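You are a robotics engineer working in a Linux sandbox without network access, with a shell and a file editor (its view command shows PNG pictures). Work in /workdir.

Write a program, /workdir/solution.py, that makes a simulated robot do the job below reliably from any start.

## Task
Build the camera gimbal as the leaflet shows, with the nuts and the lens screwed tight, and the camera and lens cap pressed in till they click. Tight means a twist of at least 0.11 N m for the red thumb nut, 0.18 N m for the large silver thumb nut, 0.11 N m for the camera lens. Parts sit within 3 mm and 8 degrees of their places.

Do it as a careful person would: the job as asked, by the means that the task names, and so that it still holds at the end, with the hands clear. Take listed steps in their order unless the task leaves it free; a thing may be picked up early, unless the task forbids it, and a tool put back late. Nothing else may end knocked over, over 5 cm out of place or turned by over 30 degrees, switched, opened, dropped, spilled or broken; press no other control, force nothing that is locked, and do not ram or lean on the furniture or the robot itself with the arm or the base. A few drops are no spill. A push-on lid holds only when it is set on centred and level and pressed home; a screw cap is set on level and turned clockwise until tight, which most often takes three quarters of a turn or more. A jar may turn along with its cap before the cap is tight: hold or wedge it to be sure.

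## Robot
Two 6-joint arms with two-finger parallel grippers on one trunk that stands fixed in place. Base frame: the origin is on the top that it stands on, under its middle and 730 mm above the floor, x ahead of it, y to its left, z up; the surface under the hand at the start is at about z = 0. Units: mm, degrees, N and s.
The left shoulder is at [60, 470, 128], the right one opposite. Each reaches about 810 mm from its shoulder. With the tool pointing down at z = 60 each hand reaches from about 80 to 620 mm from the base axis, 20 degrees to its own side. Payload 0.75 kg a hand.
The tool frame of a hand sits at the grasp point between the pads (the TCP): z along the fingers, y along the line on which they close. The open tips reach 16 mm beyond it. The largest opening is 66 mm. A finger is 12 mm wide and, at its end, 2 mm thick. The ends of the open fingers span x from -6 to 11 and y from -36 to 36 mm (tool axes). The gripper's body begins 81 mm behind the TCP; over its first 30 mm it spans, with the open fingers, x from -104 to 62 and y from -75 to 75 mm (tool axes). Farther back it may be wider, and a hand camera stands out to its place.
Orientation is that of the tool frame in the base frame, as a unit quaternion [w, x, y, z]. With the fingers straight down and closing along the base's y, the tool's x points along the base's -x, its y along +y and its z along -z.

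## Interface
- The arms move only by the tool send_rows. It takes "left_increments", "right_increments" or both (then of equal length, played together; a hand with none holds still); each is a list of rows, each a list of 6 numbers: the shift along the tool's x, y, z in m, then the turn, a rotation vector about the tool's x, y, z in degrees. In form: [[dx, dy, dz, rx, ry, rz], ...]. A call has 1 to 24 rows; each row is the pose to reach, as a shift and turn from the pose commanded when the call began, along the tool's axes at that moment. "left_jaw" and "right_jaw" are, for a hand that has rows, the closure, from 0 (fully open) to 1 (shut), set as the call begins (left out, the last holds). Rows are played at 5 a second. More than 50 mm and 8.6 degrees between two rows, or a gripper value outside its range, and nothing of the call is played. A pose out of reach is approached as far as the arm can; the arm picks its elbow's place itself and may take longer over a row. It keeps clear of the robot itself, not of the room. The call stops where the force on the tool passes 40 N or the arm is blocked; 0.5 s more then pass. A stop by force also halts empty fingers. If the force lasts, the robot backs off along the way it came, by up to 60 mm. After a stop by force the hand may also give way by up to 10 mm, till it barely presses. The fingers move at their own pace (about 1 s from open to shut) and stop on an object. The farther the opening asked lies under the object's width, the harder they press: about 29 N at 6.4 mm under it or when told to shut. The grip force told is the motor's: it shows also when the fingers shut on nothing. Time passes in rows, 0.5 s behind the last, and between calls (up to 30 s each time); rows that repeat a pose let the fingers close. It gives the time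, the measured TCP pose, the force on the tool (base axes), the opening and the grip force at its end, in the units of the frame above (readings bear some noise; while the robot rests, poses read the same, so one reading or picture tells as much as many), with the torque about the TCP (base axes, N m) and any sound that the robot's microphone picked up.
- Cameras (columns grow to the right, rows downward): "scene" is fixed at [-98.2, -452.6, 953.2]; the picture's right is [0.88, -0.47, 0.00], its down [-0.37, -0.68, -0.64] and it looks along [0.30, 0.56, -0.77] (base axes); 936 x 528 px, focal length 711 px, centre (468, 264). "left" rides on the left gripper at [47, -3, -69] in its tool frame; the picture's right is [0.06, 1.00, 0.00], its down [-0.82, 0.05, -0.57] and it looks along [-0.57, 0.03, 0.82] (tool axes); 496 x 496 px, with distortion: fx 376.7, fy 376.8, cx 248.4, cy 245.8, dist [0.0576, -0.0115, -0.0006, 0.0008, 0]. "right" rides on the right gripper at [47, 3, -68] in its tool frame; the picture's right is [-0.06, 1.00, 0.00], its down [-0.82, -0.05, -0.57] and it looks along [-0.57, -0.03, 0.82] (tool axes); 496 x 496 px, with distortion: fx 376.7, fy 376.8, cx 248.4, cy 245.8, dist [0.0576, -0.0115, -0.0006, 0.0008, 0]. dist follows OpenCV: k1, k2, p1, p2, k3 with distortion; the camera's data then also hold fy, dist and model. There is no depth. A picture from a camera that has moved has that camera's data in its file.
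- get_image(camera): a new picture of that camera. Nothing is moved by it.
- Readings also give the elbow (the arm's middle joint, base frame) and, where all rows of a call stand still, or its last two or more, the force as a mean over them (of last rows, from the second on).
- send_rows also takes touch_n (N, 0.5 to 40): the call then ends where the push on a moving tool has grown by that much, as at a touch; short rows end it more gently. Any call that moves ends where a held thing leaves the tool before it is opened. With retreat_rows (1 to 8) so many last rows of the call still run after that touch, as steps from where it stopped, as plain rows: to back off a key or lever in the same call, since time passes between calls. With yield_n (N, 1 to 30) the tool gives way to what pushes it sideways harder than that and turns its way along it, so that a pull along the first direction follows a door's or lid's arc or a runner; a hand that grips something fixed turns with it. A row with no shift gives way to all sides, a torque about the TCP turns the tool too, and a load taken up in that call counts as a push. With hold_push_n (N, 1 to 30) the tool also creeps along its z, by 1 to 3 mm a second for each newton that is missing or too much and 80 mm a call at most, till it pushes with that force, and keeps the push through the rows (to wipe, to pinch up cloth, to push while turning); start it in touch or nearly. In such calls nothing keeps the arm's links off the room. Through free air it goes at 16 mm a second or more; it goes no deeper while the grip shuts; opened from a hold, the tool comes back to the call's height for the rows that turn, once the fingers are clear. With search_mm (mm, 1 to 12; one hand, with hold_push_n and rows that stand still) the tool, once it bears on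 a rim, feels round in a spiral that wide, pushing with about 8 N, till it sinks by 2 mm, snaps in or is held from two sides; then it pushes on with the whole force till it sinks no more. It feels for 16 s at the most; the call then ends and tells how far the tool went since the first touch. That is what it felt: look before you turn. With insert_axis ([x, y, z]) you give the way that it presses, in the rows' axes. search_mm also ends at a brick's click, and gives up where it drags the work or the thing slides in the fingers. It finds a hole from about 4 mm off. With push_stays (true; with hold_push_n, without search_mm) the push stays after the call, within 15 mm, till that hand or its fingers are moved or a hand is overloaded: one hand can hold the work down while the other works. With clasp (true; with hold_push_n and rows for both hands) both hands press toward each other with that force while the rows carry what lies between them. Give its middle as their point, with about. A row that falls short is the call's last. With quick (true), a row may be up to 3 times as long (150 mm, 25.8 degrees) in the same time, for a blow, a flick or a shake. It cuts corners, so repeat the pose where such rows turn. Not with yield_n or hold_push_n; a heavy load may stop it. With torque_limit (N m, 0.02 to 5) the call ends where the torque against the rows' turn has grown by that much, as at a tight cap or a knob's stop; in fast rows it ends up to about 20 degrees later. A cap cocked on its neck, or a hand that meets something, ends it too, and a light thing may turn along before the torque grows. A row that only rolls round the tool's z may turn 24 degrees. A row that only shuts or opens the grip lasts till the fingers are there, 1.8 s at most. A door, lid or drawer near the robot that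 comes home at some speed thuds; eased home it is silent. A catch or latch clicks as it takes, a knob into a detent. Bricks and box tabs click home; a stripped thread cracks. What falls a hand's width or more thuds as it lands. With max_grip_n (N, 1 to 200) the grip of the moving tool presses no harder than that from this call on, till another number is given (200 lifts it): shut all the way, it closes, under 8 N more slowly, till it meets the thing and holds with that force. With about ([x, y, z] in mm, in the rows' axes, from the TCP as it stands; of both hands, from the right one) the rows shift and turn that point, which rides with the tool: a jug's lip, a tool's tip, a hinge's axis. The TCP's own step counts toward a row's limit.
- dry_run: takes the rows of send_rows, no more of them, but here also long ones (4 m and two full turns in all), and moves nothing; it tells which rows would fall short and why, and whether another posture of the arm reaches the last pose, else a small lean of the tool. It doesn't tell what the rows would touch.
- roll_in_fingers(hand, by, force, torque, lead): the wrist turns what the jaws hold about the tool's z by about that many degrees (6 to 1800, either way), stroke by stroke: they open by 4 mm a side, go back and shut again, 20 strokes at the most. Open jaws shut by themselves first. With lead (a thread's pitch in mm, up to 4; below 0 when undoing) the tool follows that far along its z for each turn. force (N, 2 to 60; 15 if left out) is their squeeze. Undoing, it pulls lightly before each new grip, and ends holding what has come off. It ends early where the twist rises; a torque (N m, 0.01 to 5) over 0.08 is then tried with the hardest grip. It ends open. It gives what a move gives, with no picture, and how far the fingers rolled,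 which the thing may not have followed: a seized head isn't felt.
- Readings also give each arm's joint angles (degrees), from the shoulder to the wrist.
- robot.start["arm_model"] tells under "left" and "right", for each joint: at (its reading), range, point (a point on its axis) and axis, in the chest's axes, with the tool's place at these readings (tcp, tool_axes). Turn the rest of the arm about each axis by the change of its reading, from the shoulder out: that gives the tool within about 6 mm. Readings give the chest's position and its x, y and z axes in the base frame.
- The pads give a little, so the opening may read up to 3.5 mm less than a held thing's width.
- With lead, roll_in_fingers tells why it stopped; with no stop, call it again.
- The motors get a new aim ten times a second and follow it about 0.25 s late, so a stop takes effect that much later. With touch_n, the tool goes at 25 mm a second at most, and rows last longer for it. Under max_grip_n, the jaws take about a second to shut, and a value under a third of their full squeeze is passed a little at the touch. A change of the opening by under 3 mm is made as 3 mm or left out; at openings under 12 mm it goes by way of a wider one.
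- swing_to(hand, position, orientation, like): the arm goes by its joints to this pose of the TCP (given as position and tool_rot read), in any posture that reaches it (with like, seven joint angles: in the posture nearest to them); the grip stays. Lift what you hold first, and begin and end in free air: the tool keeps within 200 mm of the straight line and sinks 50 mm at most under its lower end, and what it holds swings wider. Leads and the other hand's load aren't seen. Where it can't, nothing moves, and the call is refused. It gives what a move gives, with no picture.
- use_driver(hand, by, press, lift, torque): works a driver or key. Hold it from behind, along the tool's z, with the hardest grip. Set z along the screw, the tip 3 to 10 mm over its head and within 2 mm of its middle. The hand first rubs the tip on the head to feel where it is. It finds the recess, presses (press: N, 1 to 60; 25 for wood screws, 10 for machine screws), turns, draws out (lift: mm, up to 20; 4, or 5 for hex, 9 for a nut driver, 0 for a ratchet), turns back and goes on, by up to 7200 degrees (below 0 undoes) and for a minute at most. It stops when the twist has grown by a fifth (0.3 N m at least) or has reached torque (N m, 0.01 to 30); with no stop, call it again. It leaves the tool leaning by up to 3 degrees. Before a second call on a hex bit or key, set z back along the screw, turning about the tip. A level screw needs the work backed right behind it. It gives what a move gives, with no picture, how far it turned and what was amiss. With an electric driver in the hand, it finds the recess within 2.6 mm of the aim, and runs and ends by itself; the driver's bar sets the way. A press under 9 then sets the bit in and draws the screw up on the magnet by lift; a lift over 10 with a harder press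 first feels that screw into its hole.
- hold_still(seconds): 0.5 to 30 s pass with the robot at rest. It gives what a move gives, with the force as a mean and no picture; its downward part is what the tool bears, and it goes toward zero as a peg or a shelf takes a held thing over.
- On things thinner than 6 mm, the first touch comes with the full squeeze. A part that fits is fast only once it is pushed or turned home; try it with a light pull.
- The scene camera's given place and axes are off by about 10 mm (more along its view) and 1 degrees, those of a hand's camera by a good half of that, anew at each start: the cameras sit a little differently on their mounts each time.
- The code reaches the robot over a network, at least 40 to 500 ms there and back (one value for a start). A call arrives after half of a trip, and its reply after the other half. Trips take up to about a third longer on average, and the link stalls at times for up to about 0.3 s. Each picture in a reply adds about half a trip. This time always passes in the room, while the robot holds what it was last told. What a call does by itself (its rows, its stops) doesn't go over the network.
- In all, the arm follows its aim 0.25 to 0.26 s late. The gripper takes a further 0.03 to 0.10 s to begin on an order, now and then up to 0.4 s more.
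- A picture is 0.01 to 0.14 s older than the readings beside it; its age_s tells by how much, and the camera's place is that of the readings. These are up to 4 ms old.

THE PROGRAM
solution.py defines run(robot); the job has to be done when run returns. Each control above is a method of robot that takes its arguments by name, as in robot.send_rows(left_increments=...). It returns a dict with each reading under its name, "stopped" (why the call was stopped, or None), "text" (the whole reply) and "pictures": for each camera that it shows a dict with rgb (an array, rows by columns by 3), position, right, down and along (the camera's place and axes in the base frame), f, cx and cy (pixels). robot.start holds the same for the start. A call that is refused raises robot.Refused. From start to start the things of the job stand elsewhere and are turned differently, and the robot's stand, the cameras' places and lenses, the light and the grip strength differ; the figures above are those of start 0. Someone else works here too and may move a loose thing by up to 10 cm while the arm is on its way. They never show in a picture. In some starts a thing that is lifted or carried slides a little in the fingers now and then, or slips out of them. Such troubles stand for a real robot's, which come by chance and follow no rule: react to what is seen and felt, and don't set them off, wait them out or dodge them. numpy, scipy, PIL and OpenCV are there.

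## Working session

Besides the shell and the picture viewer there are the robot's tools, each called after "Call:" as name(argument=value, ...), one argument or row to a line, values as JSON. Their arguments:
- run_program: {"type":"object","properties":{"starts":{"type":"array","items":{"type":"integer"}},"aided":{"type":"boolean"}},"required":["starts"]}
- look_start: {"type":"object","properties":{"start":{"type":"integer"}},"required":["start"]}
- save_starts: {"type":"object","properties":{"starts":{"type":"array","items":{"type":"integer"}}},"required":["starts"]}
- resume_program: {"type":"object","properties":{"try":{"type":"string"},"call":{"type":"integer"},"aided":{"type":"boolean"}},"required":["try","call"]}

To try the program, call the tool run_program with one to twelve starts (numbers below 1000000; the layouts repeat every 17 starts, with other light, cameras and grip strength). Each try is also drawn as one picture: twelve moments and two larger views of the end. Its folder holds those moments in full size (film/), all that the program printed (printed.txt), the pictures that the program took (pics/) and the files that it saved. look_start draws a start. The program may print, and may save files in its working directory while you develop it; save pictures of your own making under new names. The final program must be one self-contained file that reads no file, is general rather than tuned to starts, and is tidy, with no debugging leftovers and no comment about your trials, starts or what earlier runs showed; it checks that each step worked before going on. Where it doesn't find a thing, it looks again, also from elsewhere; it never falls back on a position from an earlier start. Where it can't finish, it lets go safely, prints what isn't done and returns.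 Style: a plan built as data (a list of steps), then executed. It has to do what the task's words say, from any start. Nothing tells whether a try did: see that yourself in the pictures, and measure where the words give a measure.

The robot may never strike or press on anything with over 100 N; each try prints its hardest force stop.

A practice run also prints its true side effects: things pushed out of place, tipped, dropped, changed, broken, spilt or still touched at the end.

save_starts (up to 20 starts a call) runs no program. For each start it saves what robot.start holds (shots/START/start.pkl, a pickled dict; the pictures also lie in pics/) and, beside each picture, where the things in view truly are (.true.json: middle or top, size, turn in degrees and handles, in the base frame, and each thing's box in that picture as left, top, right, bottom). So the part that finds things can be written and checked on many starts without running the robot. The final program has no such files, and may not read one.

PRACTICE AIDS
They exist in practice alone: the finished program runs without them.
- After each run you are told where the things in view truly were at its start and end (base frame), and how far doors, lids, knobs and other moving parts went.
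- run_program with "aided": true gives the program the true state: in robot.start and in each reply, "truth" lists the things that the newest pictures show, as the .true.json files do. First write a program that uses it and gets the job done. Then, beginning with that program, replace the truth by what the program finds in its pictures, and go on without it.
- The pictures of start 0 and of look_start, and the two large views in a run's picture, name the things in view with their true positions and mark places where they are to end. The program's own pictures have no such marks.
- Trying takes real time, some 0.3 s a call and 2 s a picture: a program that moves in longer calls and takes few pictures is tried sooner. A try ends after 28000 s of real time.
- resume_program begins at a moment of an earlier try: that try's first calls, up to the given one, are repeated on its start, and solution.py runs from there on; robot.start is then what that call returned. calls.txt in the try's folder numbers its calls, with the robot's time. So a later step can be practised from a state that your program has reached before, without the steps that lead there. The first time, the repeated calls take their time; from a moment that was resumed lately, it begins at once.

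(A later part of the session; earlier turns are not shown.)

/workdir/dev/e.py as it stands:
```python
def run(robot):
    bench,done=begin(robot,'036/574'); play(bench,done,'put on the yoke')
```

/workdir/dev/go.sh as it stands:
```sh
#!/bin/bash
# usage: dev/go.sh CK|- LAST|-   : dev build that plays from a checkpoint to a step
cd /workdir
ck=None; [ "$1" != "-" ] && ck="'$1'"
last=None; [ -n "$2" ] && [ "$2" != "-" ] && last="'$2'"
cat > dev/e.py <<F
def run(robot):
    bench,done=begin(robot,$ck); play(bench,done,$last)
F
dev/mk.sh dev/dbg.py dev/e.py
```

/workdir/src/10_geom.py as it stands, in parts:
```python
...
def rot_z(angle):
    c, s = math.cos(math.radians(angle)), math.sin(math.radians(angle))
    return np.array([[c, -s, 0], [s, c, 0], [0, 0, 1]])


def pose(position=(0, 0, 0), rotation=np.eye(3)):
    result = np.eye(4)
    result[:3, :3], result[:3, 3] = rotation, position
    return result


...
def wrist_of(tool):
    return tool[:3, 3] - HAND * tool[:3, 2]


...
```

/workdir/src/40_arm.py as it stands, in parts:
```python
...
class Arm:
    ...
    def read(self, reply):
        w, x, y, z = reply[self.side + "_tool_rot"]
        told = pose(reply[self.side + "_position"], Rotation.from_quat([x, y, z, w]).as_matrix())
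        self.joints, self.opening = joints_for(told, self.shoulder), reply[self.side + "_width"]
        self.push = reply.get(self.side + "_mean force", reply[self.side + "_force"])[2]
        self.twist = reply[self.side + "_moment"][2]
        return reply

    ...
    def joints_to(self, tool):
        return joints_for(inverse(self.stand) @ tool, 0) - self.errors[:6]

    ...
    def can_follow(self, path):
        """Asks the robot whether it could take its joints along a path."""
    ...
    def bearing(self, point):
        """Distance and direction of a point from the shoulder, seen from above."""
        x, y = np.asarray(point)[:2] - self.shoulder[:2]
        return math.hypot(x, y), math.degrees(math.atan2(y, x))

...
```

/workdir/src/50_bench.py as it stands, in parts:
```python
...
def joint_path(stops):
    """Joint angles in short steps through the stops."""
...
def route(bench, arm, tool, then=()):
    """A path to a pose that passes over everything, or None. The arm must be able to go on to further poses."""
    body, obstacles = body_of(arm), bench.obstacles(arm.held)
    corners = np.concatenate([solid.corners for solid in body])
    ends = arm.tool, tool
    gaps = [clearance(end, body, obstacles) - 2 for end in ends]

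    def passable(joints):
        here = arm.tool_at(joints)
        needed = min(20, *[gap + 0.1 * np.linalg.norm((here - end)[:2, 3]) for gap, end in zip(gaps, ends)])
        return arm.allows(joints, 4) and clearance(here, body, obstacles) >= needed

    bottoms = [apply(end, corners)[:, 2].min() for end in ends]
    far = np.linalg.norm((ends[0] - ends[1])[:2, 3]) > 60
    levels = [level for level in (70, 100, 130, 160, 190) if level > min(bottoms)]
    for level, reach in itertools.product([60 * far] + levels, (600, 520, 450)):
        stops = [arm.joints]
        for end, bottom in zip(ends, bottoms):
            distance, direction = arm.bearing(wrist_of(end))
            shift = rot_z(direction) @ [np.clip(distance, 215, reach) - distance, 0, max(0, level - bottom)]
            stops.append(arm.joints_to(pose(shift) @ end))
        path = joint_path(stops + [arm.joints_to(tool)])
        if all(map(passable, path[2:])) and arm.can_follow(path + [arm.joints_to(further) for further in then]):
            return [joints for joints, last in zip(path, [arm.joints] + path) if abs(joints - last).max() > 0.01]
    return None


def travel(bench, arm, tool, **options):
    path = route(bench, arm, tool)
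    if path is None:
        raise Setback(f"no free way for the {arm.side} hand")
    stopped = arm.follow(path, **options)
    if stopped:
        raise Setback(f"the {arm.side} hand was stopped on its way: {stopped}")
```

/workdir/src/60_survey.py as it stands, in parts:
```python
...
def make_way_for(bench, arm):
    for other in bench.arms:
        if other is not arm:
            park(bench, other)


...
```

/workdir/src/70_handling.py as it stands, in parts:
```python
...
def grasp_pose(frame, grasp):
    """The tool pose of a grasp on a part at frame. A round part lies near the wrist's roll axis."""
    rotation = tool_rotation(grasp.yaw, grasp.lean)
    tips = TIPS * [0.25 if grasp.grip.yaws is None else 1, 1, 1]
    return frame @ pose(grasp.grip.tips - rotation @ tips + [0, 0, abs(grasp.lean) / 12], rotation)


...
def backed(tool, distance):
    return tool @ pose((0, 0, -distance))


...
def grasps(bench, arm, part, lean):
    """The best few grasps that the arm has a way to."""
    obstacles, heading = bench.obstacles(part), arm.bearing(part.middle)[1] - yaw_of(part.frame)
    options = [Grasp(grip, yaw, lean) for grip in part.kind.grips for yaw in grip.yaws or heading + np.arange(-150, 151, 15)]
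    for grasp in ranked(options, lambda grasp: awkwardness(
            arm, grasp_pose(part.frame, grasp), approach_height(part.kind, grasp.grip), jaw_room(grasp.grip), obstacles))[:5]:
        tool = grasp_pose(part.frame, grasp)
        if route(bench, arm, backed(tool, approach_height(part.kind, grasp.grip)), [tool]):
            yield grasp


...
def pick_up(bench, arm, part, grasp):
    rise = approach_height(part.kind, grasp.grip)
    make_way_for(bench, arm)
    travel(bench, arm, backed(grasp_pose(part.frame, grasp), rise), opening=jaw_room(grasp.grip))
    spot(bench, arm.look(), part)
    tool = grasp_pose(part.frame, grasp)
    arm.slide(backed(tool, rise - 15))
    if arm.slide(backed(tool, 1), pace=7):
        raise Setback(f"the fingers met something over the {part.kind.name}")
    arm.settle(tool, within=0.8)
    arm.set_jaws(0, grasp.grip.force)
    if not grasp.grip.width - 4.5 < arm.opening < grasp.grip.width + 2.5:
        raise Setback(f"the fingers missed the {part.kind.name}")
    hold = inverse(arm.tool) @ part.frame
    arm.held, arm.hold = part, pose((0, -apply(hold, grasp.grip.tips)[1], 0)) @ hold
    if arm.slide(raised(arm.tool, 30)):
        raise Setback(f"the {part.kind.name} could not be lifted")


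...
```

```bash
cd /workdir; cut -c1-200 runs/037_start0/log.txt | grep -v "fit spot" | grep -v "settle [123] " | awk '/STEP/{t=($0~/tighten/)} !(t&&/find_axis/)' | sed 's/stopped in row/row/; s/; the commanded.*//' | tail -150
```

```text
[1674 1769s]   dry left hand would fall short: row 16, 17, 18 (row 16: the arm would meet the other arm; short by 20.0 mm and 0.0 degrees; no clear posture reaches the last pose from here; it does wit
[1675 1769s]   dry left hand would fall short: row 16, 17, 18, 19 (row 16: the arm would meet the other arm; short by 13.0 mm and 0.0 degrees; no clear posture reaches the last pose from here; it does
[1676 1769s]   dry left hand would fall short: row 16, 17, 18, 19 (row 16: the arm would meet the other arm; short by 13.0 mm and 0.0 degrees; no clear posture reaches the last pose from here; it does
[1677 1769s]   dry left hand would fall short: row 16, 17, 18, 19 (row 16: the arm would meet the other arm; short by 13.0 mm and 0.0 degrees; no clear posture reaches the last pose from here; it does
[1678 1769s]   dry left hand would fall short: row 17, 18, 19 (row 17: the arm would meet the other arm; short by 42.0 mm and 0.0 degrees; no clear posture reaches the last pose from here; it does wit
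[1679 1769s]   dry left hand would fall short: row 17, 18, 19 (row 17: the arm would meet the other arm; short by 42.0 mm and 0.0 degrees; no clear posture reaches the last pose from here; it does wit
[1680 1769s]   dry left hand would fall short: row 17, 18, 19 (row 17: the arm would meet the other arm; short by 42.0 mm and 0.0 degrees; no clear posture reaches the last pose from here; it does wit
[1681 1769s]   dry left hand would fall short: row 17, 18, 19, 20 (row 17: the arm would meet the other arm; short by 11.0 mm and 0.0 degrees; no clear posture reaches the last pose from here; it does
[1682 1769s]   dry left hand would fall short: row 17, 18, 19, 20 (row 17: the arm would meet the other arm; short by 11.0 mm and 0.0 degrees; no clear posture reaches the last pose from here; it does
[1683 1769s]   dry left hand would fall short: row 17, 18, 19, 20 (row 17: the arm would meet the other arm; short by 11.0 mm and 0.0 degrees; no clear posture reaches the last pose from here; it does
[1684 1769s]   dry left hand would fall short: row 14, 15, 16, 17 (row 14: the arm would meet the other arm; short by 18.0 mm and 1.0 degrees; no clear posture reaches the last pose from here; it does
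[1685 1769s]   dry left hand would fall short: row 14, 15, 16, 17 (row 14: the arm would meet the other arm; short by 18.0 mm and 1.0 degrees; no clear posture reaches the last pose from here; it does
[1686 1769s]   dry left hand would fall short: row 14, 15, 16, 17 (row 14: the arm would meet the other arm; short by 18.0 mm and 1.0 degrees; no clear posture reaches the last pose from here; it does
[1687 1769s]   dry left hand would fall short: row 14, 15, 16, 17 (row 14: the arm would meet the other arm; short by 11.0 mm and 1.0 degrees; no clear posture reaches the last pose from here; it does
[1688 1769s]   dry left hand would fall short: row 14, 15, 16, 17 (row 14: the arm would meet the other arm; short by 11.0 mm and 1.0 degrees; no clear posture reaches the last pose from here; it does
[1689 1769s]   dry left hand would fall short: row 14, 15, 16, 17 (row 14: the arm would meet the other arm; short by 11.0 mm and 1.0 degrees; no clear posture reaches the last pose from here; it does
[1690 1769s]   dry left hand would fall short: row 16, 17, 18 (row 16: the arm would meet the other arm; short by 20.0 mm and 0.0 degrees; no clear posture reaches the last pose from here; it does wit
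[1691 1769s]   dry left hand would fall short: row 16, 17, 18 (row 16: the arm would meet the other arm; short by 20.0 mm and 0.0 degrees; no clear posture reaches the last pose from here; it does wit
[1692 1769s]   dry left hand would fall short: row 16, 17, 18 (row 16: the arm would meet the other arm; short by 20.0 mm and 0.0 degrees; no clear posture reaches the last pose from here; it does wit
[1693 1769s]   dry left hand would fall short: row 17, 18, 19 (row 17: the arm would meet the other arm; short by 20.0 mm and 0.0 degrees; no clear posture reaches the last pose from here; it does wit
[1694 1769s]   dry left hand would fall short: row 17, 18, 19 (row 17: the arm would meet the other arm; short by 20.0 mm and 0.0 degrees; no clear posture reaches the last pose from here; it does wit
[1695 1769s]   dry left hand would fall short: row 17, 18, 19 (row 17: the arm would meet the other arm; short by 20.0 mm and 0.0 degrees; no clear posture reaches the last pose from here; it does wit
[1696 1769s]   dry left hand would fall short: row 17, 18, 19 (row 17: the arm would meet the other arm; short by 10.0 mm and 0.0 degrees; no clear posture reaches the last pose from here; it does wit
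[1697 1769s]   dry left hand would fall short: row 17, 18, 19 (row 17: the arm would meet the other arm; short by 10.0 mm and 0.0 degrees; no clear posture reaches the last pose from here; it does wit
[1698 1769s]   dry left hand would fall short: row 17, 18, 19 (row 17: the arm would meet the other arm; short by 10.0 mm and 0.0 degrees; no clear posture reaches the last pose from here; it does wit
[1699 1769s]   dry left hand would fall short: row 18, 19, 20 (row 18: the arm would meet the other arm; short by 12.0 mm and 0.0 degrees; no clear posture reaches the last pose from here; it does wit
[1700 1769s]   dry left hand would fall short: row 18, 19, 20 (row 18: the arm would meet the other arm; short by 12.0 mm and 0.0 degrees; no clear posture reaches the last pose from here; it does wit
[1701 1769s]   dry left hand would fall short: row 18, 19, 20 (row 18: the arm would meet the other arm; short by 12.0 mm and 0.0 degrees; no clear posture reaches the last pose from here; it does wit
[1702 1769s]   dry left hand would fall short: row 14, 15, 16, 17 (row 14: the arm would meet the other arm; short by 18.0 mm and 0.0 degrees; no clear posture reaches the last pose from here; it does
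[1703 1769s]   dry left hand would fall short: row 14, 15, 16, 17 (row 14: the arm would meet the other arm; short by 18.0 mm and 0.0 degrees; no clear posture reaches the last pose from here; it does
[1704 1769s]   dry left hand would fall short: row 14, 15, 16, 17 (row 14: the arm would meet the other arm; short by 18.0 mm and 0.0 degrees; no clear posture reaches the last pose from here; it does
[1705 1769s]   dry left hand would fall short: row 14, 15, 16, 17 (row 14: the arm would meet the other arm; short by 10.0 mm and 0.0 degrees; no clear posture reaches the last pose from here; it does
[1706 1769s]   dry left hand would fall short: row 14, 15, 16, 17 (row 14: the arm would meet the other arm; short by 10.0 mm and 0.0 degrees; no clear posture reaches the last pose from here; it does
[1707 1769s]   dry left hand would fall short: row 14, 15, 16, 17 (row 14: the arm would meet the other arm; short by 10.0 mm and 0.0 degrees; no clear posture reaches the last pose from here; it does
[1708 1769s]   dry left hand would fall short: row 16, 17, 18 (row 16: the arm would meet the other arm; short by 20.0 mm and 0.0 degrees; no clear posture reaches the last pose from here; it does wit
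[1709 1769s]   dry left hand would fall short: row 16, 17, 18 (row 16: the arm would meet the other arm; short by 20.0 mm and 0.0 degrees; no clear posture reaches the last pose from here; it does wit
[1710 1769s]   dry left hand would fall short: row 16, 17, 18 (row 16: the arm would meet the other arm; short by 20.0 mm and 0.0 degrees; no clear posture reaches the last pose from here; it does wit
[1711 1769s]   dry left hand would fall short: row 17, 18, 19 (row 17: the arm would meet the other arm; short by 20.0 mm and 0.0 degrees; no clear posture reaches the last pose from here; it does wit
[1712 1769s]   dry left hand would fall short: row 17, 18, 19 (row 17: the arm would meet the other arm; short by 20.0 mm and 0.0 degrees; no clear posture reaches the last pose from here; it does wit
[1713 1769s]   dry left hand would fall short: row 17, 18, 19 (row 17: the arm would meet the other arm; short by 20.0 mm and 0.0 degrees; no clear posture reaches the last pose from here; it does wit
[1714 1769s]   dry left hand would fall short: row 17, 18, 19 (row 17: the arm would meet the other arm; short by 10.0 mm and 0.0 degrees; no clear posture reaches the last pose from here; it does wit
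[1715 1769s]   dry left hand would fall short: row 17, 18, 19 (row 17: the arm would meet the other arm; short by 10.0 mm and 0.0 degrees; no clear posture reaches the last pose from here; it does wit
[1716 1769s]   dry left hand would fall short: row 17, 18, 19 (row 17: the arm would meet the other arm; short by 10.0 mm and 0.0 degrees; no clear posture reaches the last pose from here; it does wit
[1717 1769s]   dry left hand would fall short: row 18, 19, 20 (row 18: the arm would meet the other arm; short by 12.0 mm and 0.0 degrees; no clear posture reaches the last pose from here; it does wit
[1718 1769s]   dry left hand would fall short: row 18, 19, 20 (row 18: the arm would meet the other arm; short by 12.0 mm and 0.0 degrees; no clear posture reaches the last pose from here; it does wit
[1719 1769s]   dry left hand would fall short: row 18, 19, 20 (row 18: the arm would meet the other arm; short by 12.0 mm and 0.0 degrees; no clear posture reaches the last pose from here; it does wit
[1720 1769s]   dry left hand would fall short: row 14, 15, 16, 17 (row 14: the arm would meet the other arm; short by 18.0 mm and 0.0 degrees; no clear posture reaches the last pose from here; it does
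[1721 1769s]   dry left hand would fall short: row 14, 15, 16, 17 (row 14: the arm would meet the other arm; short by 18.0 mm and 0.0 degrees; no clear posture reaches the last pose from here; it does
[1722 1769s]   dry left hand would fall short: row 14, 15, 16, 17 (row 14: the arm would meet the other arm; short by 18.0 mm and 0.0 degrees; no clear posture reaches the last pose from here; it does
[1723 1769s]   dry left hand would fall short: row 14, 15, 16, 17 (row 14: the arm would meet the other arm; short by 10.0 mm and 0.0 degrees; no clear posture reaches the last pose from here; it does
[1724 1769s]   dry left hand would fall short: row 14, 15, 16, 17 (row 14: the arm would meet the other arm; short by 10.0 mm and 0.0 degrees; no clear posture reaches the last pose from here; it does
[1725 1769s]   dry left hand would fall short: row 14, 15, 16, 17 (row 14: the arm would meet the other arm; short by 10.0 mm and 0.0 degrees; no clear posture reaches the last pose from here; it does
[1726 1769s]   dry left hand would fall short: row 16, 17, 18 (row 16: the arm would meet the other arm; short by 20.0 mm and 0.0 degrees; no clear posture reaches the last pose from here; it does wit
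[1727 1769s]   dry left hand would fall short: row 16, 17, 18 (row 16: the arm would meet the other arm; short by 20.0 mm and 0.0 degrees; no clear posture reaches the last pose from here; it does wit
[1728 1769s]   dry left hand would fall short: row 16, 17, 18 (row 16: the arm would meet the other arm; short by 20.0 mm and 0.0 degrees; no clear posture reaches the last pose from here; it does wit
[1729 1769s]   dry left hand would fall short: row 17, 18, 19 (row 17: the arm would meet the other arm; short by 20.0 mm and 0.0 degrees; no clear posture reaches the last pose from here; it does wit
[1730 1769s]   dry left hand would fall short: row 17, 18, 19 (row 17: the arm would meet the other arm; short by 20.0 mm and 0.0 degrees; no clear posture reaches the last pose from here; it does wit
[1731 1769s]   dry left hand would fall short: row 17, 18, 19 (row 17: the arm would meet the other arm; short by 20.0 mm and 0.0 degrees; no clear posture reaches the last pose from here; it does wit
[1732 1769s]   dry left hand would fall short: row 17, 18, 19 (row 17: the arm would meet the other arm; short by 10.0 mm and 0.0 degrees; no clear posture reaches the last pose from here; it does wit
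[1733 1769s]   dry left hand would fall short: row 17, 18, 19 (row 17: the arm would meet the other arm; short by 10.0 mm and 0.0 degrees; no clear posture reaches the last pose from here; it does wit
[1734 1769s]   dry left hand would fall short: row 17, 18, 19 (row 17: the arm would meet the other arm; short by 10.0 mm and 0.0 degrees; no clear posture reaches the last pose from here; it does wit
[1735 1769s]   dry left hand would fall short: row 18, 19, 20 (row 18: the arm would meet the other arm; short by 20.0 mm and 0.0 degrees; no clear posture reaches the last pose from here; it does wit
[1736 1769s]   dry left hand would fall short: row 18, 19, 20 (row 18: the arm would meet the other arm; short by 20.0 mm and 0.0 degrees; no clear posture reaches the last pose from here; it does wit
[1737 1769s]   dry left hand would fall short: row 18, 19, 20 (row 18: the arm would meet the other arm; short by 20.0 mm and 0.0 degrees; no clear posture reaches the last pose from here; it does wit
[1738 1769s]   dry left hand would fall short: row 16, 17, 18, 19 (row 16: the arm would meet the other arm; short by 24.0 mm and 10.0 degrees; no clear posture reaches the last pose from here; it doe
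[1739 1769s]   dry left hand would fall short: row 16, 17, 18, 19 (row 16: the arm would meet the other arm; short by 24.0 mm and 10.0 degrees; no clear posture reaches the last pose from here; it doe
[1740 1769s]   dry left hand would fall short: row 16, 17, 18, 19 (row 16: the arm would meet the other arm; short by 24.0 mm and 10.0 degrees; no clear posture reaches the last pose from here; it doe
[1741 1769s]   dry left hand would fall short: row 16, 17, 18, 19 (row 16: the arm would meet the other arm; short by 16.0 mm and 6.0 degrees; no clear posture reaches the last pose from here; it does
[1742 1769s]   dry left hand would fall short: row 16, 17, 18, 19 (row 16: the arm would meet the other arm; short by 16.0 mm and 6.0 degrees; no clear posture reaches the last pose from here; it does
[1743 1769s]   dry left hand would fall short: row 16, 17, 18, 19 (row 16: the arm would meet the other arm; short by 16.0 mm and 6.0 degrees; no clear posture reaches the last pose from here; it does
[1744 1769s]   dry left hand would fall short: row 18, 19, 20 (row 18: the arm would meet the other arm; short by 21.0 mm and 0.0 degrees; no clear posture reaches the last pose from here; it does wit
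[1745 1769s]   dry left hand would fall short: row 18, 19, 20 (row 18: the arm would meet the other arm; short by 21.0 mm and 0.0 degrees; no clear posture reaches the last pose from here; it does wit
[1746 1769s]   dry left hand would fall short: row 18, 19, 20 (row 18: the arm would meet the other arm; short by 21.0 mm and 0.0 degrees; no clear posture reaches the last pose from here; it does wit
[1747 1769s]   dry left hand would fall short: row 19, 20, 21 (row 19: the arm would meet the other arm; short by 21.0 mm and 0.0 degrees; no clear posture reaches the last pose from here; it does wit
[1748 1769s]   dry left hand would fall short: row 19, 20, 21 (row 19: the arm would meet the other arm; short by 21.0 mm and 0.0 degrees; no clear posture reaches the last pose from here; it does wit
[1749 1769s]   dry left hand would fall short: row 19, 20, 21 (row 19: the arm would meet the other arm; short by 21.0 mm and 0.0 degrees; no clear posture reaches the last pose from here; it does wit
[1750 1769s]   dry left hand would fall short: row 19, 20, 21 (row 19: the arm would meet the other arm; short by 11.0 mm and 0.0 degrees; no clear posture reaches the last pose from here; it does wit
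[1751 1769s]   dry left hand would fall short: row 19, 20, 21 (row 19: the arm would meet the other arm; short by 11.0 mm and 0.0 degrees; no clear posture reaches the last pose from here; it does wit
[1752 1769s]   dry left hand would fall short: row 19, 20, 21 (row 19: the arm would meet the other arm; short by 11.0 mm and 0.0 degrees; no clear posture reaches the last pose from here; it does wit
[1753 1769s]   dry left hand would fall short: row 20, 21, 22 (row 20: the arm would meet the other arm; short by 37.0 mm and 0.0 degrees; no clear posture reaches the last pose from here; it does wit
[1754 1769s]   dry left hand would fall short: row 20, 21, 22 (row 20: the arm would meet the other arm; short by 37.0 mm and 0.0 degrees; no clear posture reaches the last pose from here; it does wit
[1755 1769s]   dry left hand would fall short: row 20, 21, 22 (row 20: the arm would meet the other arm; short by 37.0 mm and 0.0 degrees; no clear posture reaches the last pose from here; it does wit
[1756 1769s]   dry left hand would fall short: row 14, 15, 16, 17 (row 14: the arm would meet the other arm; short by 18.0 mm and 1.0 degrees; no clear posture reaches the last pose from here; it does
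[1757 1769s]   dry left hand would fall short: row 14, 15, 16, 17 (row 14: the arm would meet the other arm; short by 18.0 mm and 1.0 degrees; no clear posture reaches the last pose from here; it does
[1758 1769s]   dry left hand would fall short: row 14, 15, 16, 17 (row 14: the arm would meet the other arm; short by 18.0 mm and 1.0 degrees; no clear posture reaches the last pose from here; it does
[1759 1769s]   dry left hand would fall short: row 14, 15, 16, 17 (row 14: the arm would meet the other arm; short by 10.0 mm and 1.0 degrees; no clear posture reaches the last pose from here; it does
[1760 1769s]   dry left hand would fall short: row 14, 15, 16, 17 (row 14: the arm would meet the other arm; short by 10.0 mm and 1.0 degrees; no clear posture reaches the last pose from here; it does
[1761 1769s]   dry left hand would fall short: row 14, 15, 16, 17 (row 14: the arm would meet the other arm; short by 10.0 mm and 1.0 degrees; no clear posture reaches the last pose from here; it does
[1762 1769s]   dry left hand would fall short: row 16, 17, 18 (row 16: the arm would meet the other arm; short by 20.0 mm and 0.0 degrees; no clear posture reaches the last pose from here; it does wit
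[1763 1769s]   dry left hand would fall short: row 16, 17, 18 (row 16: the arm would meet the other arm; short by 20.0 mm and 0.0 degrees; no clear posture reaches the last pose from here; it does wit
[1764 1769s]   dry left hand would fall short: row 16, 17, 18 (row 16: the arm would meet the other arm; short by 20.0 mm and 0.0 degrees; no clear posture reaches the last pose from here; it does wit
[1765 1769s]   dry left hand would fall short: row 16, 17, 18, 19 (row 16: the arm would meet the other arm; short by 13.0 mm and 0.0 degrees; no clear posture reaches the last pose from here; it does
[1766 1769s]   dry left hand would fall short: row 16, 17, 18, 19 (row 16: the arm would meet the other arm; short by 13.0 mm and 0.0 degrees; no clear posture reaches the last pose from here; it does
[1767 1769s]   dry left hand would fall short: row 16, 17, 18, 19 (row 16: the arm would meet the other arm; short by 13.0 mm and 0.0 degrees; no clear posture reaches the last pose from here; it does
[1768 1769s]   dry left hand would fall short: row 17, 18, 19 (row 17: the arm would meet the other arm; short by 42.0 mm and 0.0 degrees; no clear posture reaches the last pose from here; it does wit
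[1769 1769s]   dry left hand would fall short: row 17, 18, 19 (row 17: the arm would meet the other arm; short by 42.0 mm and 0.0 degrees; no clear posture reaches the last pose from here; it does wit
[1770 1769s]   dry left hand would fall short: row 17, 18, 19 (row 17: the arm would meet the other arm; short by 42.0 mm and 0.0 degrees; no clear posture reaches the last pose from here; it does wit
[1771 1769s]   dry left hand would fall short: row 17, 18, 19, 20 (row 17: the arm would meet the other arm; short by 11.0 mm and 0.0 degrees; no clear posture reaches the last pose from here; it does
[1772 1769s]   dry left hand would fall short: row 17, 18, 19, 20 (row 17: the arm would meet the other arm; short by 11.0 mm and 0.0 degrees; no clear posture reaches the last pose from here; it does
[1773 1769s]   dry left hand would fall short: row 17, 18, 19, 20 (row 17: the arm would meet the other arm; short by 11.0 mm and 0.0 degrees; no clear posture reaches the last pose from here; it does
[1774 1769s]   dry left hand would fall short: row 19 (row 19: the arm would meet the other arm; short by 31.0 mm and 0.0 degrees; no clear posture reaches the last pose from here; it does with the to
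[1775 1769s]   dry left hand would fall short: row 19 (row 19: the arm would meet the other arm; short by 31.0 mm and 0.0 degrees; no clear posture reaches the last pose from here; it does with the to
[1776 1769s]   dry left hand would fall short: row 19 (row 19: the arm would meet the other arm; short by 31.0 mm and 0.0 degrees; no clear posture reaches the last pose from here; it does with the to
[1777 1769s]   dry left hand would fall short: row 19 (row 19: the arm would meet the other arm; short by 32.0 mm and 0.0 degrees; no clear posture reaches the last pose from here; it does with the to
[1778 1769s]   dry left hand would fall short: row 19 (row 19: the arm would meet the other arm; short by 32.0 mm and 0.0 degrees; no clear posture reaches the last pose from here; it does with the to
[1779 1769s]   dry left hand would fall short: row 19 (row 19: the arm would meet the other arm; short by 32.0 mm and 0.0 degrees; no clear posture reaches the last pose from here; it does with the to
[1780 1769s]   dry left hand would fall short: row 20 (row 20: the arm would meet the other arm; short by 28.0 mm and 0.0 degrees; no clear posture reaches the last pose from here; it does with the to
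[1781 1769s]   dry left hand would fall short: row 20 (row 20: the arm would meet the other arm; short by 28.0 mm and 0.0 degrees; no clear posture reaches the last pose from here; it does with the to
[1782 1769s]   dry left hand would fall short: row 20 (row 20: the arm would meet the other arm; short by 28.0 mm and 0.0 degrees; no clear posture reaches the last pose from here; it does with the to
[1783 1769s]   dry left hand would fall short: row 18, 21 (row 18: the arm would meet the other arm; short by 17.0 mm and 0.0 degrees; no clear posture reaches the last pose from here; it does with th
[1784 1769s]   dry left hand would fall short: row 18, 21 (row 18: the arm would meet the other arm; short by 17.0 mm and 0.0 degrees; no clear posture reaches the last pose from here; it does with th
[1785 1769s]   dry left hand would fall short: row 18, 21 (row 18: the arm would meet the other arm; short by 17.0 mm and 0.0 degrees; no clear posture reaches the last pose from here; it does with th
[1786 1769s]   dry left hand would fall short: row 19, 20, 21 (row 19: the arm would meet the other arm; short by 41.0 mm and 0.0 degrees; no clear posture reaches the last pose from here; it does wit
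[1787 1769s]   dry left hand would fall short: row 19, 20, 21 (row 19: the arm would meet the other arm; short by 41.0 mm and 0.0 degrees; no clear posture reaches the last pose from here; it does wit
[1788 1769s]   dry left hand would fall short: row 19, 20, 21 (row 19: the arm would meet the other arm; short by 41.0 mm and 0.0 degrees; no clear posture reaches the last pose from here; it does wit
[1789 1769s]   dry left hand would fall short: row 19, 20, 21, 22 (row 19: the arm would meet the other arm; short by 8.0 mm and 0.0 degrees; no clear posture reaches the last pose from here; it does 
[1790 1769s]   dry left hand would fall short: row 19, 20, 21, 22 (row 19: the arm would meet the other arm; short by 8.0 mm and 0.0 degrees; no clear posture reaches the last pose from here; it does 
[1791 1769s]   dry left hand would fall short: row 19, 20, 21, 22 (row 19: the arm would meet the other arm; short by 8.0 mm and 0.0 degrees; no clear posture reaches the last pose from here; it does 
[1792 1769s]   dry left hand would fall short: row 19, 20, 21 (row 19: the arm would meet the other arm; short by 3.0 mm and 1.0 degrees; no clear posture reaches the last pose from here; it does with
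[1793 1769s]   dry left hand would fall short: row 19, 20, 21 (row 19: the arm would meet the other arm; short by 3.0 mm and 1.0 degrees; no clear posture reaches the last pose from here; it does with
[1794 1769s]   dry left hand would fall short: row 19, 20, 21 (row 19: the arm would meet the other arm; short by 3.0 mm and 1.0 degrees; no clear posture reaches the last pose from here; it does with
[1795 1769s]   dry left hand would fall short: row 19, 20, 21 (row 19: the arm would meet the other arm; short by 3.0 mm and 1.0 degrees; no clear posture reaches the last pose from here; it does with
[1796 1769s]   dry left hand would fall short: row 19, 20, 21 (row 19: the arm would meet the other arm; short by 3.0 mm and 1.0 degrees; no clear posture reaches the last pose from here; it does with
[1797 1769s]   dry left hand would fall short: row 19, 20, 21 (row 19: the arm would meet the other arm; short by 3.0 mm and 1.0 degrees; no clear posture reaches the last pose from here; it does with
[1798 1769s]   dry left hand would fall short: row 19, 20, 21, 22 (row 19: the arm would meet the other arm; short by 12.0 mm and 5.0 degrees; no clear posture reaches the last pose from here; it does
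[1799 1769s]   dry left hand would fall short: row 19, 20, 21, 22 (row 19: the arm would meet the other arm; short by 12.0 mm and 5.0 degrees; no clear posture reaches the last pose from here; it does
[1800 1769s]   dry left hand would fall short: row 19, 20, 21, 22 (row 19: the arm would meet the other arm; short by 12.0 mm and 5.0 degrees; no clear posture reaches the last pose from here; it does
[1801 1769s]   dry left hand would fall short: row 20, 21, 22, 23 (row 20: the arm would meet the other arm; short by 30.0 mm and 0.0 degrees; no clear posture reaches the last pose from here; it does
[1802 1769s]   dry left hand would fall short: row 20, 21, 22, 23 (row 20: the arm would meet the other arm; short by 30.0 mm and 0.0 degrees; no clear posture reaches the last pose from here; it does
[1803 1769s]   dry left hand would fall short: row 20, 21, 22, 23 (row 20: the arm would meet the other arm; short by 30.0 mm and 0.0 degrees; no clear posture reaches the last pose from here; it does
[1804 1769s]   dry left hand would fall short: row 19, 20, 21, 22 (row 19: the arm would meet the other arm; short by 11.0 mm and 0.0 degrees; no clear posture reaches the last pose from here; it does
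[1805 1769s]   dry left hand would fall short: row 19, 20, 21, 22 (row 19: the arm would meet the other arm; short by 11.0 mm and 0.0 degrees; no clear posture reaches the last pose from here; it does
[1806 1769s]   dry left hand would fall short: row 19, 20, 21, 22 (row 19: the arm would meet the other arm; short by 11.0 mm and 0.0 degrees; no clear posture reaches the last pose from here; it does
[1807 1769s]   dry left hand would fall short: row 20, 21, 22, 23 (row 20: the arm would meet the other arm; short by 19.0 mm and 0.0 degrees; no clear posture reaches the last pose from here; it does
[1808 1769s]   dry left hand would fall short: row 20, 21, 22, 23 (row 20: the arm would meet the other arm; short by 19.0 mm and 0.0 degrees; no clear posture reaches the last pose from here; it does
[1809 1769s]   dry left hand would fall short: row 20, 21, 22, 23 (row 20: the arm would meet the other arm; short by 19.0 mm and 0.0 degrees; no clear posture reaches the last pose from here; it does
[1821 1860s]  picked red thumb nut by left lean 15 at [300. 135.] tcp [302.35 138.15  48.8 ] tilt 14.8 q6 107 w 18.5 Fz -2.4 Mz 0.04 part [299.94 136.48  29.3 ]
[1827 1873s]   feel_down True 3 tcp [273.28 284.92  19.14] tilt 14.8 q6 8 w 18.5 Fz 6.72 Mz -0.01 part [275.32 282.83  -0.36]
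[1830 1877s]  put down [276. 282.]
[1830 1877s] Traceback (most recent call last):
  File "solution.py", line 1622, in play
    say('STEP',step.text); step.action(bench,*step.arguments); save_state(bench,step.text)
                           ~~~~~~~~~~~^^^^^^^^^^^^^^^^^^^^^^^
  File "solution.py", line 1411, in set_on
    fetch(bench, fitting.kind)
    ~~~~~^^^^^^^^^^^^^^^^^^^^^
  File "solution.py", line 1299, in fetch
    raise Setback(f"the {kind.name} can't be brought within reach")
<run_path>.Setback: the red thumb nut can't be brought within reach
```

```bash
cd /workdir; cat > dev/lg.sh <<'E'
#!/bin/bash
# usage: dev/lg.sh RUN [tail lines] [extra grep -v pattern]
cd /workdir; f=$(ls -d runs/$1*/log.txt | head -1)
cut -c1-170 $f | grep -v "fit spot\|  dry \|settle [1-5] \|CHECKPOINT" | awk '/STEP/{t=($0~/tighten/)} !(t&&/find_axis/)' | grep -v "${3:-zzzz}" | sed 's/stopped in row/row/; s/; the commanded.*//; s/  */ /g' | tail -${2:-60}
E
chmod +x dev/lg.sh; dev/lg.sh 037 70 "dip \|wiggle\|check_hold"; grep CHECK runs/037_start0/log.txt
```

```text
[574 1030s] STEP put on the red thumb nut 2
[585 1048s] picked red thumb nut by left lean 0 at [469. 410.] tcp [470.07 409.76 48.42] tilt 0.3 q6 0 w 18.9 Fz -2.2 Mz -0.02 part [469.31 409.95 29.03]
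[588 1052s] fit find_axis q 0.59 n 90 at [263.12 202.94 0. ] moved [ 0.03 -0.1 0. ] [-0. 0. -0.]
[593 1063s] feel_down True 1 tcp [263.38 203.05 62.03] tilt 0.8 q6 -4 w 18.9 Fz 8.4 Mz -0.04 part [262.89 203.9 42.65]
[596 1068s] STEP tighten the red thumb nut 2
[608 1092s] spin tcp [262.76 203.35 59.53] tilt 0.4 q6 156 w 18.9 Fz 9.6 Mz 0.03
[615 1109s] spin tcp [262.95 203.65 60.13] tilt 0.2 q6 156 w 18.5 Fz 18.3 Mz 0.03
[622 1125s] spin tcp [262.56 203.86 58.93] tilt 0.2 q6 156 w 18.5 Fz 10.7 Mz 0.01
[629 1141s] spin tcp [262.46 203.86 58.22] tilt 0.3 q6 156 w 18.9 Fz 11.9 Mz -0.01
[637 1159s] spin tcp [262.86 204.17 57.82] tilt 0.4 q6 156 w 18.5 Fz 14.3 Mz 0.03
[644 1175s] spin tcp [263.05 204.19 57.11] tilt 0.5 q6 156 w 18.9 Fz 10.8 Mz 0.01
[653 1193s] settle 6 [-0.35 0.6 -0.71]
[656 1202s] > send_rows {'torque_limit': 0.1} ['row 24 (left hand): the torque grew by the amount asked
[656 1202s] spin tcp [262.45 204.46 55.53] tilt 0.3 q6 148 w 18.5 Fz 2.1 Mz -0.07
[667 1220s] wrench 0.200 [0.2, 0.21] tcp [263.14 203.45 57.03] tilt 0.3 q6 -145 w 18.5 Fz 14.7 Mz 0.21
[671 1225s] STEP put on the red thumb nut 3
[682 1244s] picked red thumb nut by left lean 0 at [401. 27.] tcp [401.45 27.68 48.72] tilt 0.3 q6 1 w 18.5 Fz -1.0 Mz -0.01 part [401.24 28.07 29.52]
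[685 1248s] fit find_axis q 0.66 n 89 at [176.97 126.27 0. ] moved [ 0.61 -0.22 0. ] [-0. 0. 0.]
[693 1268s] feel_down True 1 tcp [177.44 125.75 61.45] tilt 0.6 q6 2 w 18.5 Fz 9.28 Mz -0.01 part [177.1 126.73 42.25]
[696 1272s] STEP tighten the red thumb nut 3
[709 1297s] spin tcp [177.63 126.06 61.14] tilt 0.3 q6 156 w 18.5 Fz 13.3 Mz 0.02
[716 1313s] spin tcp [177.83 126.36 59.64] tilt 0.1 q6 156 w 18.9 Fz 12.9 Mz 0.02
[723 1329s] spin tcp [177.44 126.35 59.66] tilt 0.6 q6 156 w 18.5 Fz 15.7 Mz -0.02
[731 1347s] spin tcp [177.53 126.35 58.55] tilt 0.3 q6 156 w 18.5 Fz 12.0 Mz 0.05
[738 1363s] spin tcp [177.23 126.54 57.86] tilt 0.5 q6 156 w 18.9 Fz 13.5 Mz 0.06
[745 1379s] spin tcp [177.83 126.19 57.42] tilt 0.4 q6 156 w 18.5 Fz 12.2 Mz 0.03
[752 1397s] > send_rows {'torque_limit': 0.1} ['row 24 (left hand): the torque grew by the amount asked
[752 1397s] spin tcp [177.33 126.62 54.61] tilt 0.6 q6 155 w 18.5 Fz -0.3 Mz -0.09
[769 1423s] wrench 0.210 [0.02, 0.1, 0.16, 0.14, 0.15, 0.22, 0.21] tcp [177.01 126.59 54.43] tilt 0.2 q6 -126 w 18.5 Fz 10.0 Mz 0.21
[773 1428s] STEP put on the red thumb nut 4
[785 1448s] picked red thumb nut by right lean 0 at [406. -36.] tcp [405.96 -36.42 45.62] tilt 0.8 q6 -46 w 18.9 Fz -2.8 Mz 0.0 part [405.84 -36.74 26.29]
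[792 1461s] feel_down True 4 tcp [228.33 41.43 18.88] tilt 0.5 q6 -5 w 18.9 Fz 6.61 Mz -0.04 part [228.21 41.21 -0.45]
[795 1464s] put down [228. 42.]
[1080 1566s] picked red thumb nut by right lean 15 at [229. 42.] tcp [226.53 37.39 47.27] tilt 14.5 q6 -1 w 18.5 Fz -3.3 Mz -0.03 part [227.67 40.99 27.38]
[1085 1576s] feel_down True 2 tcp [290.12 86.19 19.29] tilt 14.9 q6 -72 w 18.5 Fz 8.7 Mz 0.02 part [287.39 88.99 -0.57]
[1088 1580s] put down [288. 90.]
[1582 1752s] settle 6 [ 1.07 -0.34 0.73]
[1584 1755s] picked red thumb nut by right lean 30 at [288. 89.] tcp [291.26 80.67 47.8 ] tilt 29.7 q6 -66 w 18.9 Fz -3.7 Mz -0.09 part [288.08 87.86 27.5 ]
[1590 1765s] feel_down True 3 tcp [302.56 128.07 20. ] tilt 30.2 q6 -61 w 18.9 Fz 10.59 Mz 0.09 part [299.31 135.4 -0.24]
[1593 1769s] put down [300. 138.]
[1821 1860s] picked red thumb nut by left lean 15 at [300. 135.] tcp [302.35 138.15 48.8 ] tilt 14.8 q6 107 w 18.5 Fz -2.4 Mz 0.04 part [299.94 136.48 29.3 ]
[1827 1873s] feel_down True 3 tcp [273.28 284.92 19.14] tilt 14.8 q6 8 w 18.5 Fz 6.72 Mz -0.01 part [275.32 282.83 -0.36]
[1830 1877s] put down [276. 282.]
[1830 1877s] Traceback (most recent call last):
 File "solution.py", line 1622, in play
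 say('STEP',step.text); step.action(bench,*step.arguments); save_state(bench,step.text)
 ~~~~~~~~~~~^^^^^^^^^^^^^^^^^^^^^^^
 File "solution.py", line 1411, in set_on
 fetch(bench, fitting.kind)
 ~~~~~^^^^^^^^^^^^^^^^^^^^^
 File "solution.py", line 1299, in fetch
 raise Setback(f"the {kind.name} can't be brought within reach")
<run_path>.Setback: the red thumb nut can't be brought within reach

[596 1068s] CHECKPOINT put on the red thumb nut 2 cpu 3
[671 1225s] CHECKPOINT tighten the red thumb nut 2 cpu 14
[696 1272s] CHECKPOINT put on the red thumb nut 3 cpu 15
[773 1428s] CHECKPOINT tighten the red thumb nut 3 cpu 24
```

```bash
cd /workdir; python3 - <<'E'
p='src/50_bench.py'; s=open(p).read()
old=s[s.index('    for level, reach in itertools.product([60 * far]'):s.index('def travel(')]
new='''
    def path_over(level, reach):
        stops = [arm.joints]
        for end, bottom in zip(ends, bottoms):
            distance, direction = arm.bearing(wrist_of(end))
            shift = rot_z(direction) @ [np.clip(distance, 215, reach) - distance, 0, max(0, level - bottom)]
            stops.append(arm.joints_to(pose(shift) @ end))
        return joint_path(stops + [arm.joints_to(tool)])

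    paths = itertools.starmap(path_over, itertools.product([60 * far] + levels, (600, 520, 450)))
    for path in itertools.islice((path for path in paths if all(map(passable, path[2:]))), 0, 7, 3):
        if arm.can_follow(path + [arm.joints_to(further) for further in then]):
            return [joints for joints, last in zip(path, [arm.joints] + path) if abs(joints - last).max() > 0.01]
    return None


'''
s=s.replace(old,new); open(p,'w').write(s)
p='src/70_handling.py'; s=open(p).read()
s=s.replace('''        tool = grasp_pose(part.frame, grasp)
        if route(''','''        tool = grasp_pose(part.frame, grasp)
        make_way_for(bench, arm)
        if route(''')
s=s.replace('''    make_way_for(bench, arm)
    travel(bench, arm, backed(grasp_pose''','''    travel(bench, arm, backed(grasp_pose''')
open(p,'w').write(s)
E
dev/go.sh 037/773 'put on the silver thumb nut'
```

```text
(no output)
```

Call:
resume_program(
  try="037_start0",
  call=773,
  aided=true,
)

```text
start 0: the program ran to its end; ended at 2016 s after 318 calls; force stops 0; side effects: none; picture: runs/038_start0/film.png
truly, at the start (base frame, mm): gimbal mounting plate middle [267.0, 248.0, 24.0], turned 96.0 degrees; tall blue damper middle [299.0, 5.0, 8.0], turned 125.0 degrees; short white damper middle [357.0, 322.0, 6.0], turned 93.0 degrees; tall blue damper middle [224.0, -6.0, 8.0], turned -95.0 degrees; short white damper middle [136.0, 360.0, 6.0], turned -109.0 degrees; tall blue damper middle [351.0, -31.0, 8.0], turned 71.0 degrees; short white damper middle [375.0, 134.0, 6.0], turned 172.0 degrees; tall blue damper middle [431.0, 83.0, 8.0], turned 125.0 degrees; short white damper middle [343.0, 415.0, 6.0], turned 126.0 degrees; floating plate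 middle [462.0, 280.0, 20.0], turned -90.0 degrees; pan motor middle [479.0, 11.0, 10.0], turned -144.0 degrees; gimbal yoke middle [360.0, -121.0, 33.0], turned 138.0 degrees; red thumb nut middle [300.0, 379.0, 6.0], turned 64.0 degrees; red thumb nut middle [400.0, 28.0, 6.0], turned -59.0 degrees; red thumb nut middle [405.0, -35.0, 6.0], turned 101.0 degrees; red thumb nut middle [468.0, 411.0, 6.0], turned -3.0 degrees
truly, at the end (base frame, mm): gimbal mounting plate middle [220.0, 171.0, 24.0], turned 80.0 degrees; short white damper middle [192.0, 222.0, 32.0], turned 53.0 degrees; short white damper middle [247.0, 120.0, 32.0], turned -120.0 degrees; tall blue damper middle [248.0, 120.0, 14.0], turned 81.0 degrees; short white damper middle [177.0, 132.0, 32.0], turned 151.0 degrees; tall blue damper middle [177.0, 132.0, 14.0], turned 113.0 degrees; short white damper middle [263.0, 210.0, 32.0], turned 91.0 degrees; floating plate middle [220.0, 171.0, 42.0], turned 80.0 degrees; pan motor middle [220.0, 171.0, 36.0], turned -143.0 degrees; gimbal yoke middle [220.0, 172.0, 79.0], turned -100.0 degrees; red thumb nut middle [192.0, 222.0, 44.0], turned -6.0 degrees; red thumb nut middle [177.0, 132.0, 44.0], turned -108.0 degrees; red thumb nut middle [248.0, 120.0, 44.0], turned 62.0 degrees; red thumb nut middle [263.0, 210.0, 44.0], turned -69.0 degrees; large silver thumb nut middle [220.0, 171.0, 66.0], turned 101.0 degrees; survey camera middle [462.0, -90.0, 22.0], turned -94.0 degrees
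```

```bash
cd /workdir; dev/lg.sh 038 70 "spin"; grep CHECK runs/038_start0/log.txt
```

```text
[773 1428s] STEP put on the red thumb nut 4
[787 1452s] picked red thumb nut by right lean 0 at [406. -36.] tcp [405.45 -36.03 44.3 ] tilt 0.8 q6 -46 w 18.9 Fz -2.2 Mz -0.01 part [405.35 -36.73 25.67]
[794 1464s] feel_down True 4 tcp [227.01 41.26 18.42] tilt 0.1 q6 -6 w 18.9 Fz 4.22 Mz 0.01 part [226.91 40.74 -0.21]
[797 1467s] put down [228. 42.]
[808 1487s] picked red thumb nut by left lean 0 at [227. 42.] tcp [227.21 43.05 48.98] tilt 0.2 q6 1 w 18.9 Fz -3.2 Mz -0.01 part [227.32 42.86 29.23]
[811 1490s] fit check_hold q 0.63 n 67 at [247.64 115.63 84.82] moved [-0.07 0.03 -0. ] [ 0. 0. -0.]
[811 1490s] fit find_axis q 0.62 n 89 at [247.81 114.13 0. ] moved [ 0.05 -0.44 0. ] [-0. -0. 0.]
[815 1498s] dip 5.0 went 4.1 tcp [248.12 114.58 65.64] tilt 0.4 q6 -2 w 18.9 Fz 1.9 Mz 0.0 part [248.22 114.5 45.9 ]
[816 1500s] dip 2.2 went 0.9 tcp [247.81 114.49 64.73] tilt 0.4 q6 -2 w 18.9 Fz 2.2 Mz -0.04 part [247.86 114.4 44.99]
[817 1506s] wiggle tcp [247.54 115.71 61.94] tilt 1.1 q6 -2 w 18.9 Fz 2.2 Mz -0.03 part [247.55 115.86 42.2 ]
[818 1507s] dip 2.2 went 0.0 tcp [247.54 115.71 61.94] tilt 1.1 q6 -2 w 18.9 Fz 4.4 Mz -0.01 part [247.55 115.86 42.2 ]
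[819 1509s] feel_down True 1 tcp [247.55 115.81 61.84] tilt 1.1 q6 -2 w 18.9 Fz 9.09 Mz 0.01 part [247.55 115.96 42.1 ]
[822 1514s] STEP tighten the red thumb nut 4
[844 1557s] settle 8 [ 0.12 -0.3 -0.96]
[892 1667s] > send_rows {'torque_limit': 0.1} ['row 24 (left hand): the torque grew by the amount asked
[905 1689s] wrench 0.210 [0.13, 0.16, 0.21, 0.22] tcp [248.3 116.43 56.03] tilt 0.1 q6 -137 w 18.5 Fz 13.1 Mz 0.22
[909 1693s] STEP put on the pan motor
[924 1720s] settle 8 [ 1.05 -0.77 0.55]
[926 1723s] picked pan motor by left lean 15 at [480. 10.] tcp [477.81 15.06 50.85] tilt 14.6 q6 35 w 41.6 Fz -2.8 Mz 0.04 part [478.62 11.74 27.3 ]
[931 1734s] feel_down True 2 tcp [416.27 319.55 23.33] tilt 14.8 q6 -7 w 41.6 Fz 5.88 Mz -0.06 part [419.63 318.56 -0.21]
[934 1738s] put down [420. 318.]
[943 1750s] picked pan motor by left lean 0 at [419. 319.] tcp [419.03 318.35 50.49] tilt 0.3 q6 1 w 41.6 Fz -4.5 Mz -0.01 part [418.44 318.56 27.92]
[946 1754s] fit check_hold q 0.78 n 135 at [223.61 148.43 94.74] moved [ 0.11 0.21 -0.01] [ 0. -0. -0.]
[946 1754s] fit find_axis q 0.59 n 106 at [221.02 167.84 -0. ] moved [-0.03 0.09 -0. ] [-0. -0. -0.]
[953 1767s] dip 4.3 went 4.8 tcp [220.73 168. 71.09] tilt 0.8 q6 22 w 41.6 Fz -0.6 Mz 0.02 part [220.65 169.04 48.53]
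[954 1769s] dip 2.2 went 2.1 tcp [220.74 168.21 68.99] tilt 1.2 q6 22 w 41.6 Fz 0.4 Mz 0.02 part [220.59 169.37 46.43]
[957 1774s] dip 4.1 went 4.3 tcp [220.91 167.83 65.37] tilt 0.6 q6 22 w 41.6 Fz -1.3 Mz 0.0 part [220.77 168.73 42.81]
[958 1776s] dip 2.2 went 2.4 tcp [221.11 167.84 62.97] tilt 1.0 q6 22 w 41.6 Fz -0.6 Mz 0.01 part [220.9 168.87 40.41]
[960 1779s] feel_down True 1 tcp [220.86 167.34 48.46] tilt 0.2 q6 21 w 41.6 Fz 9.94 Mz -0.02 part [220.85 168.12 25.89]
[963 1784s] STEP put on the yoke
[975 1804s] picked yoke by right lean 0 at [ 361. -122.] tcp [ 392.38 -149.92 74.31] tilt 0.8 q6 -4 w 9.1 Fz -3.4 Mz 0.04 part [ 358.18 -123.48 24.49]
[979 1811s] feel_down True 1 tcp [284.61 5.23 49.69] tilt 0.3 q6 14 w 9.1 Fz 3.96 Mz -0.04 part [249.66 30.51 -0.21]
[982 1814s] put down [252. 30.]
[993 1834s] picked yoke by left lean 0 at [250. 31.] tcp [215.05 56.43 79.83] tilt 0.1 q6 61 w 9.1 Fz -2.0 Mz 0.03 part [250.05 31.37 28.57]
[996 1839s] fit check_hold q 0.65 n 307 at [240.1 165.23 107.45] moved [0.05 0.13 0.01] [ 0. -0. -0.]
[996 1839s] fit find_axis q 0.79 n 159 at [221.34 167.34 0. ] moved [-0.24 -0.93 0. ] [ 0. -0. 0.]
[1001 1849s] dip 4.0 went 3.9 tcp [217.29 124.46 111.71] tilt 0.4 q6 -55 w 9.1 Fz 0.7 Mz 0.02 part [221.08 167.58 60.54]
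[1002 1851s] dip 2.2 went 2.7 tcp [217.3 124.57 109. ] tilt 0.7 q6 -54 w 9.1 Fz -1.3 Mz -0.03 part [221.01 168.02 58.1 ]
[1007 1859s] dip 4.2 went 4.0 tcp [216.7 124.79 100.61] tilt 0.4 q6 -54 w 9.1 Fz -0.4 Mz 0.0 part [220.98 168.07 49.61]
[1008 1861s] dip 2.2 went 3.1 tcp [216.62 124.91 97.5 ] tilt 0.8 q6 -54 w 9.1 Fz 0.0 Mz 0.0 part [220.62 168.53 46.76]
[1010 1864s] feel_down True 2 tcp [216.92 124.71 96.8 ] tilt 0.8 q6 -54 w 9.1 Fz 7.55 Mz -0.02 part [220.91 168.33 46.06]
[1013 1869s] STEP put on the silver thumb nut
[1025 1893s] picked silver thumb nut by right lean 42 at [ 64. -74.] tcp [ 73.41 -77.38 46.51] tilt 41.8 q6 -124 w 24.8 Fz -1.8 Mz -0.09 part [ 63.94 -74.9 27.23]
[1030 1902s] feel_down True 2 tcp [235.19 35.89 19.27] tilt 41.9 q6 -109 w 24.8 Fz 5.85 Mz -0.04 part [227.19 41.57 -0. ]
[1033 1905s] put down [228. 42.]
[1045 1929s] picked silver thumb nut by left lean 15 at [228. 42.] tcp [226.21 40.82 47.4 ] tilt 15.3 q6 -154 w 24.8 Fz -2.3 Mz -0.02 part [226.8 44.23 27.75]
[1050 1941s] feel_down True 2 tcp [415.96 331.89 19.91] tilt 14.5 q6 -4 w 24.8 Fz 3.56 Mz 0.0 part [419.01 330.91 0.21]
[1053 1945s] put down [420. 330.]
[1062 1956s] picked silver thumb nut by left lean 0 at [419. 331.] tcp [419.46 331.57 49.24] tilt 0.3 q6 1 w 24.5 Fz -3.2 Mz -0.03 part [418.21 332.14 30.04]
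[1065 1962s] fit check_hold q 0.50 n 68 at [220.9 169.62 117.07] moved [ 0.03 0.04 -0. ] [ 0. -0. 0.]
[1065 1962s] fit find_axis q 0.79 n 16 at [220.78 168.85 -0. ] moved [ 0.17 0.77 -0. ] [-0. 0. 0.]
[1069 1971s] dip 4.4 went 3.6 tcp [220.52 167.19 79.98] tilt 0.5 q6 31 w 24.5 Fz 0.6 Mz 0.02 part [220.43 168.62 60.79]
[1070 1973s] dip 2.2 went 1.5 tcp [220.12 167.3 78.48] tilt 0.7 q6 31 w 24.5 Fz 3.7 Mz -0.06 part [220.01 168.8 59.29]
[1071 1979s] wiggle tcp [219.84 167.8 78.28] tilt 1.0 q6 31 w 24.5 Fz 3.5 Mz -0.03 part [219.71 169.39 59.1 ]
[1072 1980s] dip 2.2 went 0.0 tcp [219.83 167.7 78.28] tilt 1.0 q6 31 w 24.5 Fz 4.6 Mz -0.03 part [219.71 169.29 59.1 ]
[1073 1986s] wiggle tcp [219.84 167.6 78.18] tilt 1.1 q6 31 w 24.5 Fz 7.4 Mz -0.02 part [219.72 169.24 59.01]
[1074 1988s] dip 2.2 went -0.0 tcp [219.85 167.59 78.18] tilt 1.2 q6 31 w 24.5 Fz 6.4 Mz -0.01 part [219.72 169.29 59.01]
[1078 1991s] fit check_hold q 0.50 n 68 at [220.47 169.01 116.77] moved [-0.01 0.04 -0. ] [ 0. -0. 0.]
[1078 1991s] fit find_axis q 0.76 n 18 at [221.06 171.28 -0. ] moved [ 0.16 0.56 -0. ] [-0. 0. -0.]
[1085 2006s] settle 6 [-0.08 -0.27 -0.38]
[1086 2008s] dip 3.6 went 3.0 tcp [220.91 169.38 79.81] tilt 0.2 q6 31 w 24.5 Fz 0.3 Mz 0.04 part [220.95 170.71 60.61]
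[1087 2009s] dip 2.2 went 1.7 tcp [221.11 169.28 78.12] tilt 0.1 q6 31 w 24.5 Fz 2.4 Mz -0.01 part [221.18 170.63 58.91]
[1088 2011s] feel_down True 1 tcp [221.11 169.28 78.12] tilt 0.1 q6 31 w 24.5 Fz 8.49 Mz 0.02 part [221.18 170.63 58.91]
[822 1514s] CHECKPOINT put on the red thumb nut 4 cpu 4
[909 1693s] CHECKPOINT tighten the red thumb nut 4 cpu 17
[963 1784s] CHECKPOINT put on the pan motor cpu 19
[1013 1869s] CHECKPOINT put on the yoke cpu 22
[1091 2016s] CHECKPOINT put on the silver thumb nut cpu 28
```

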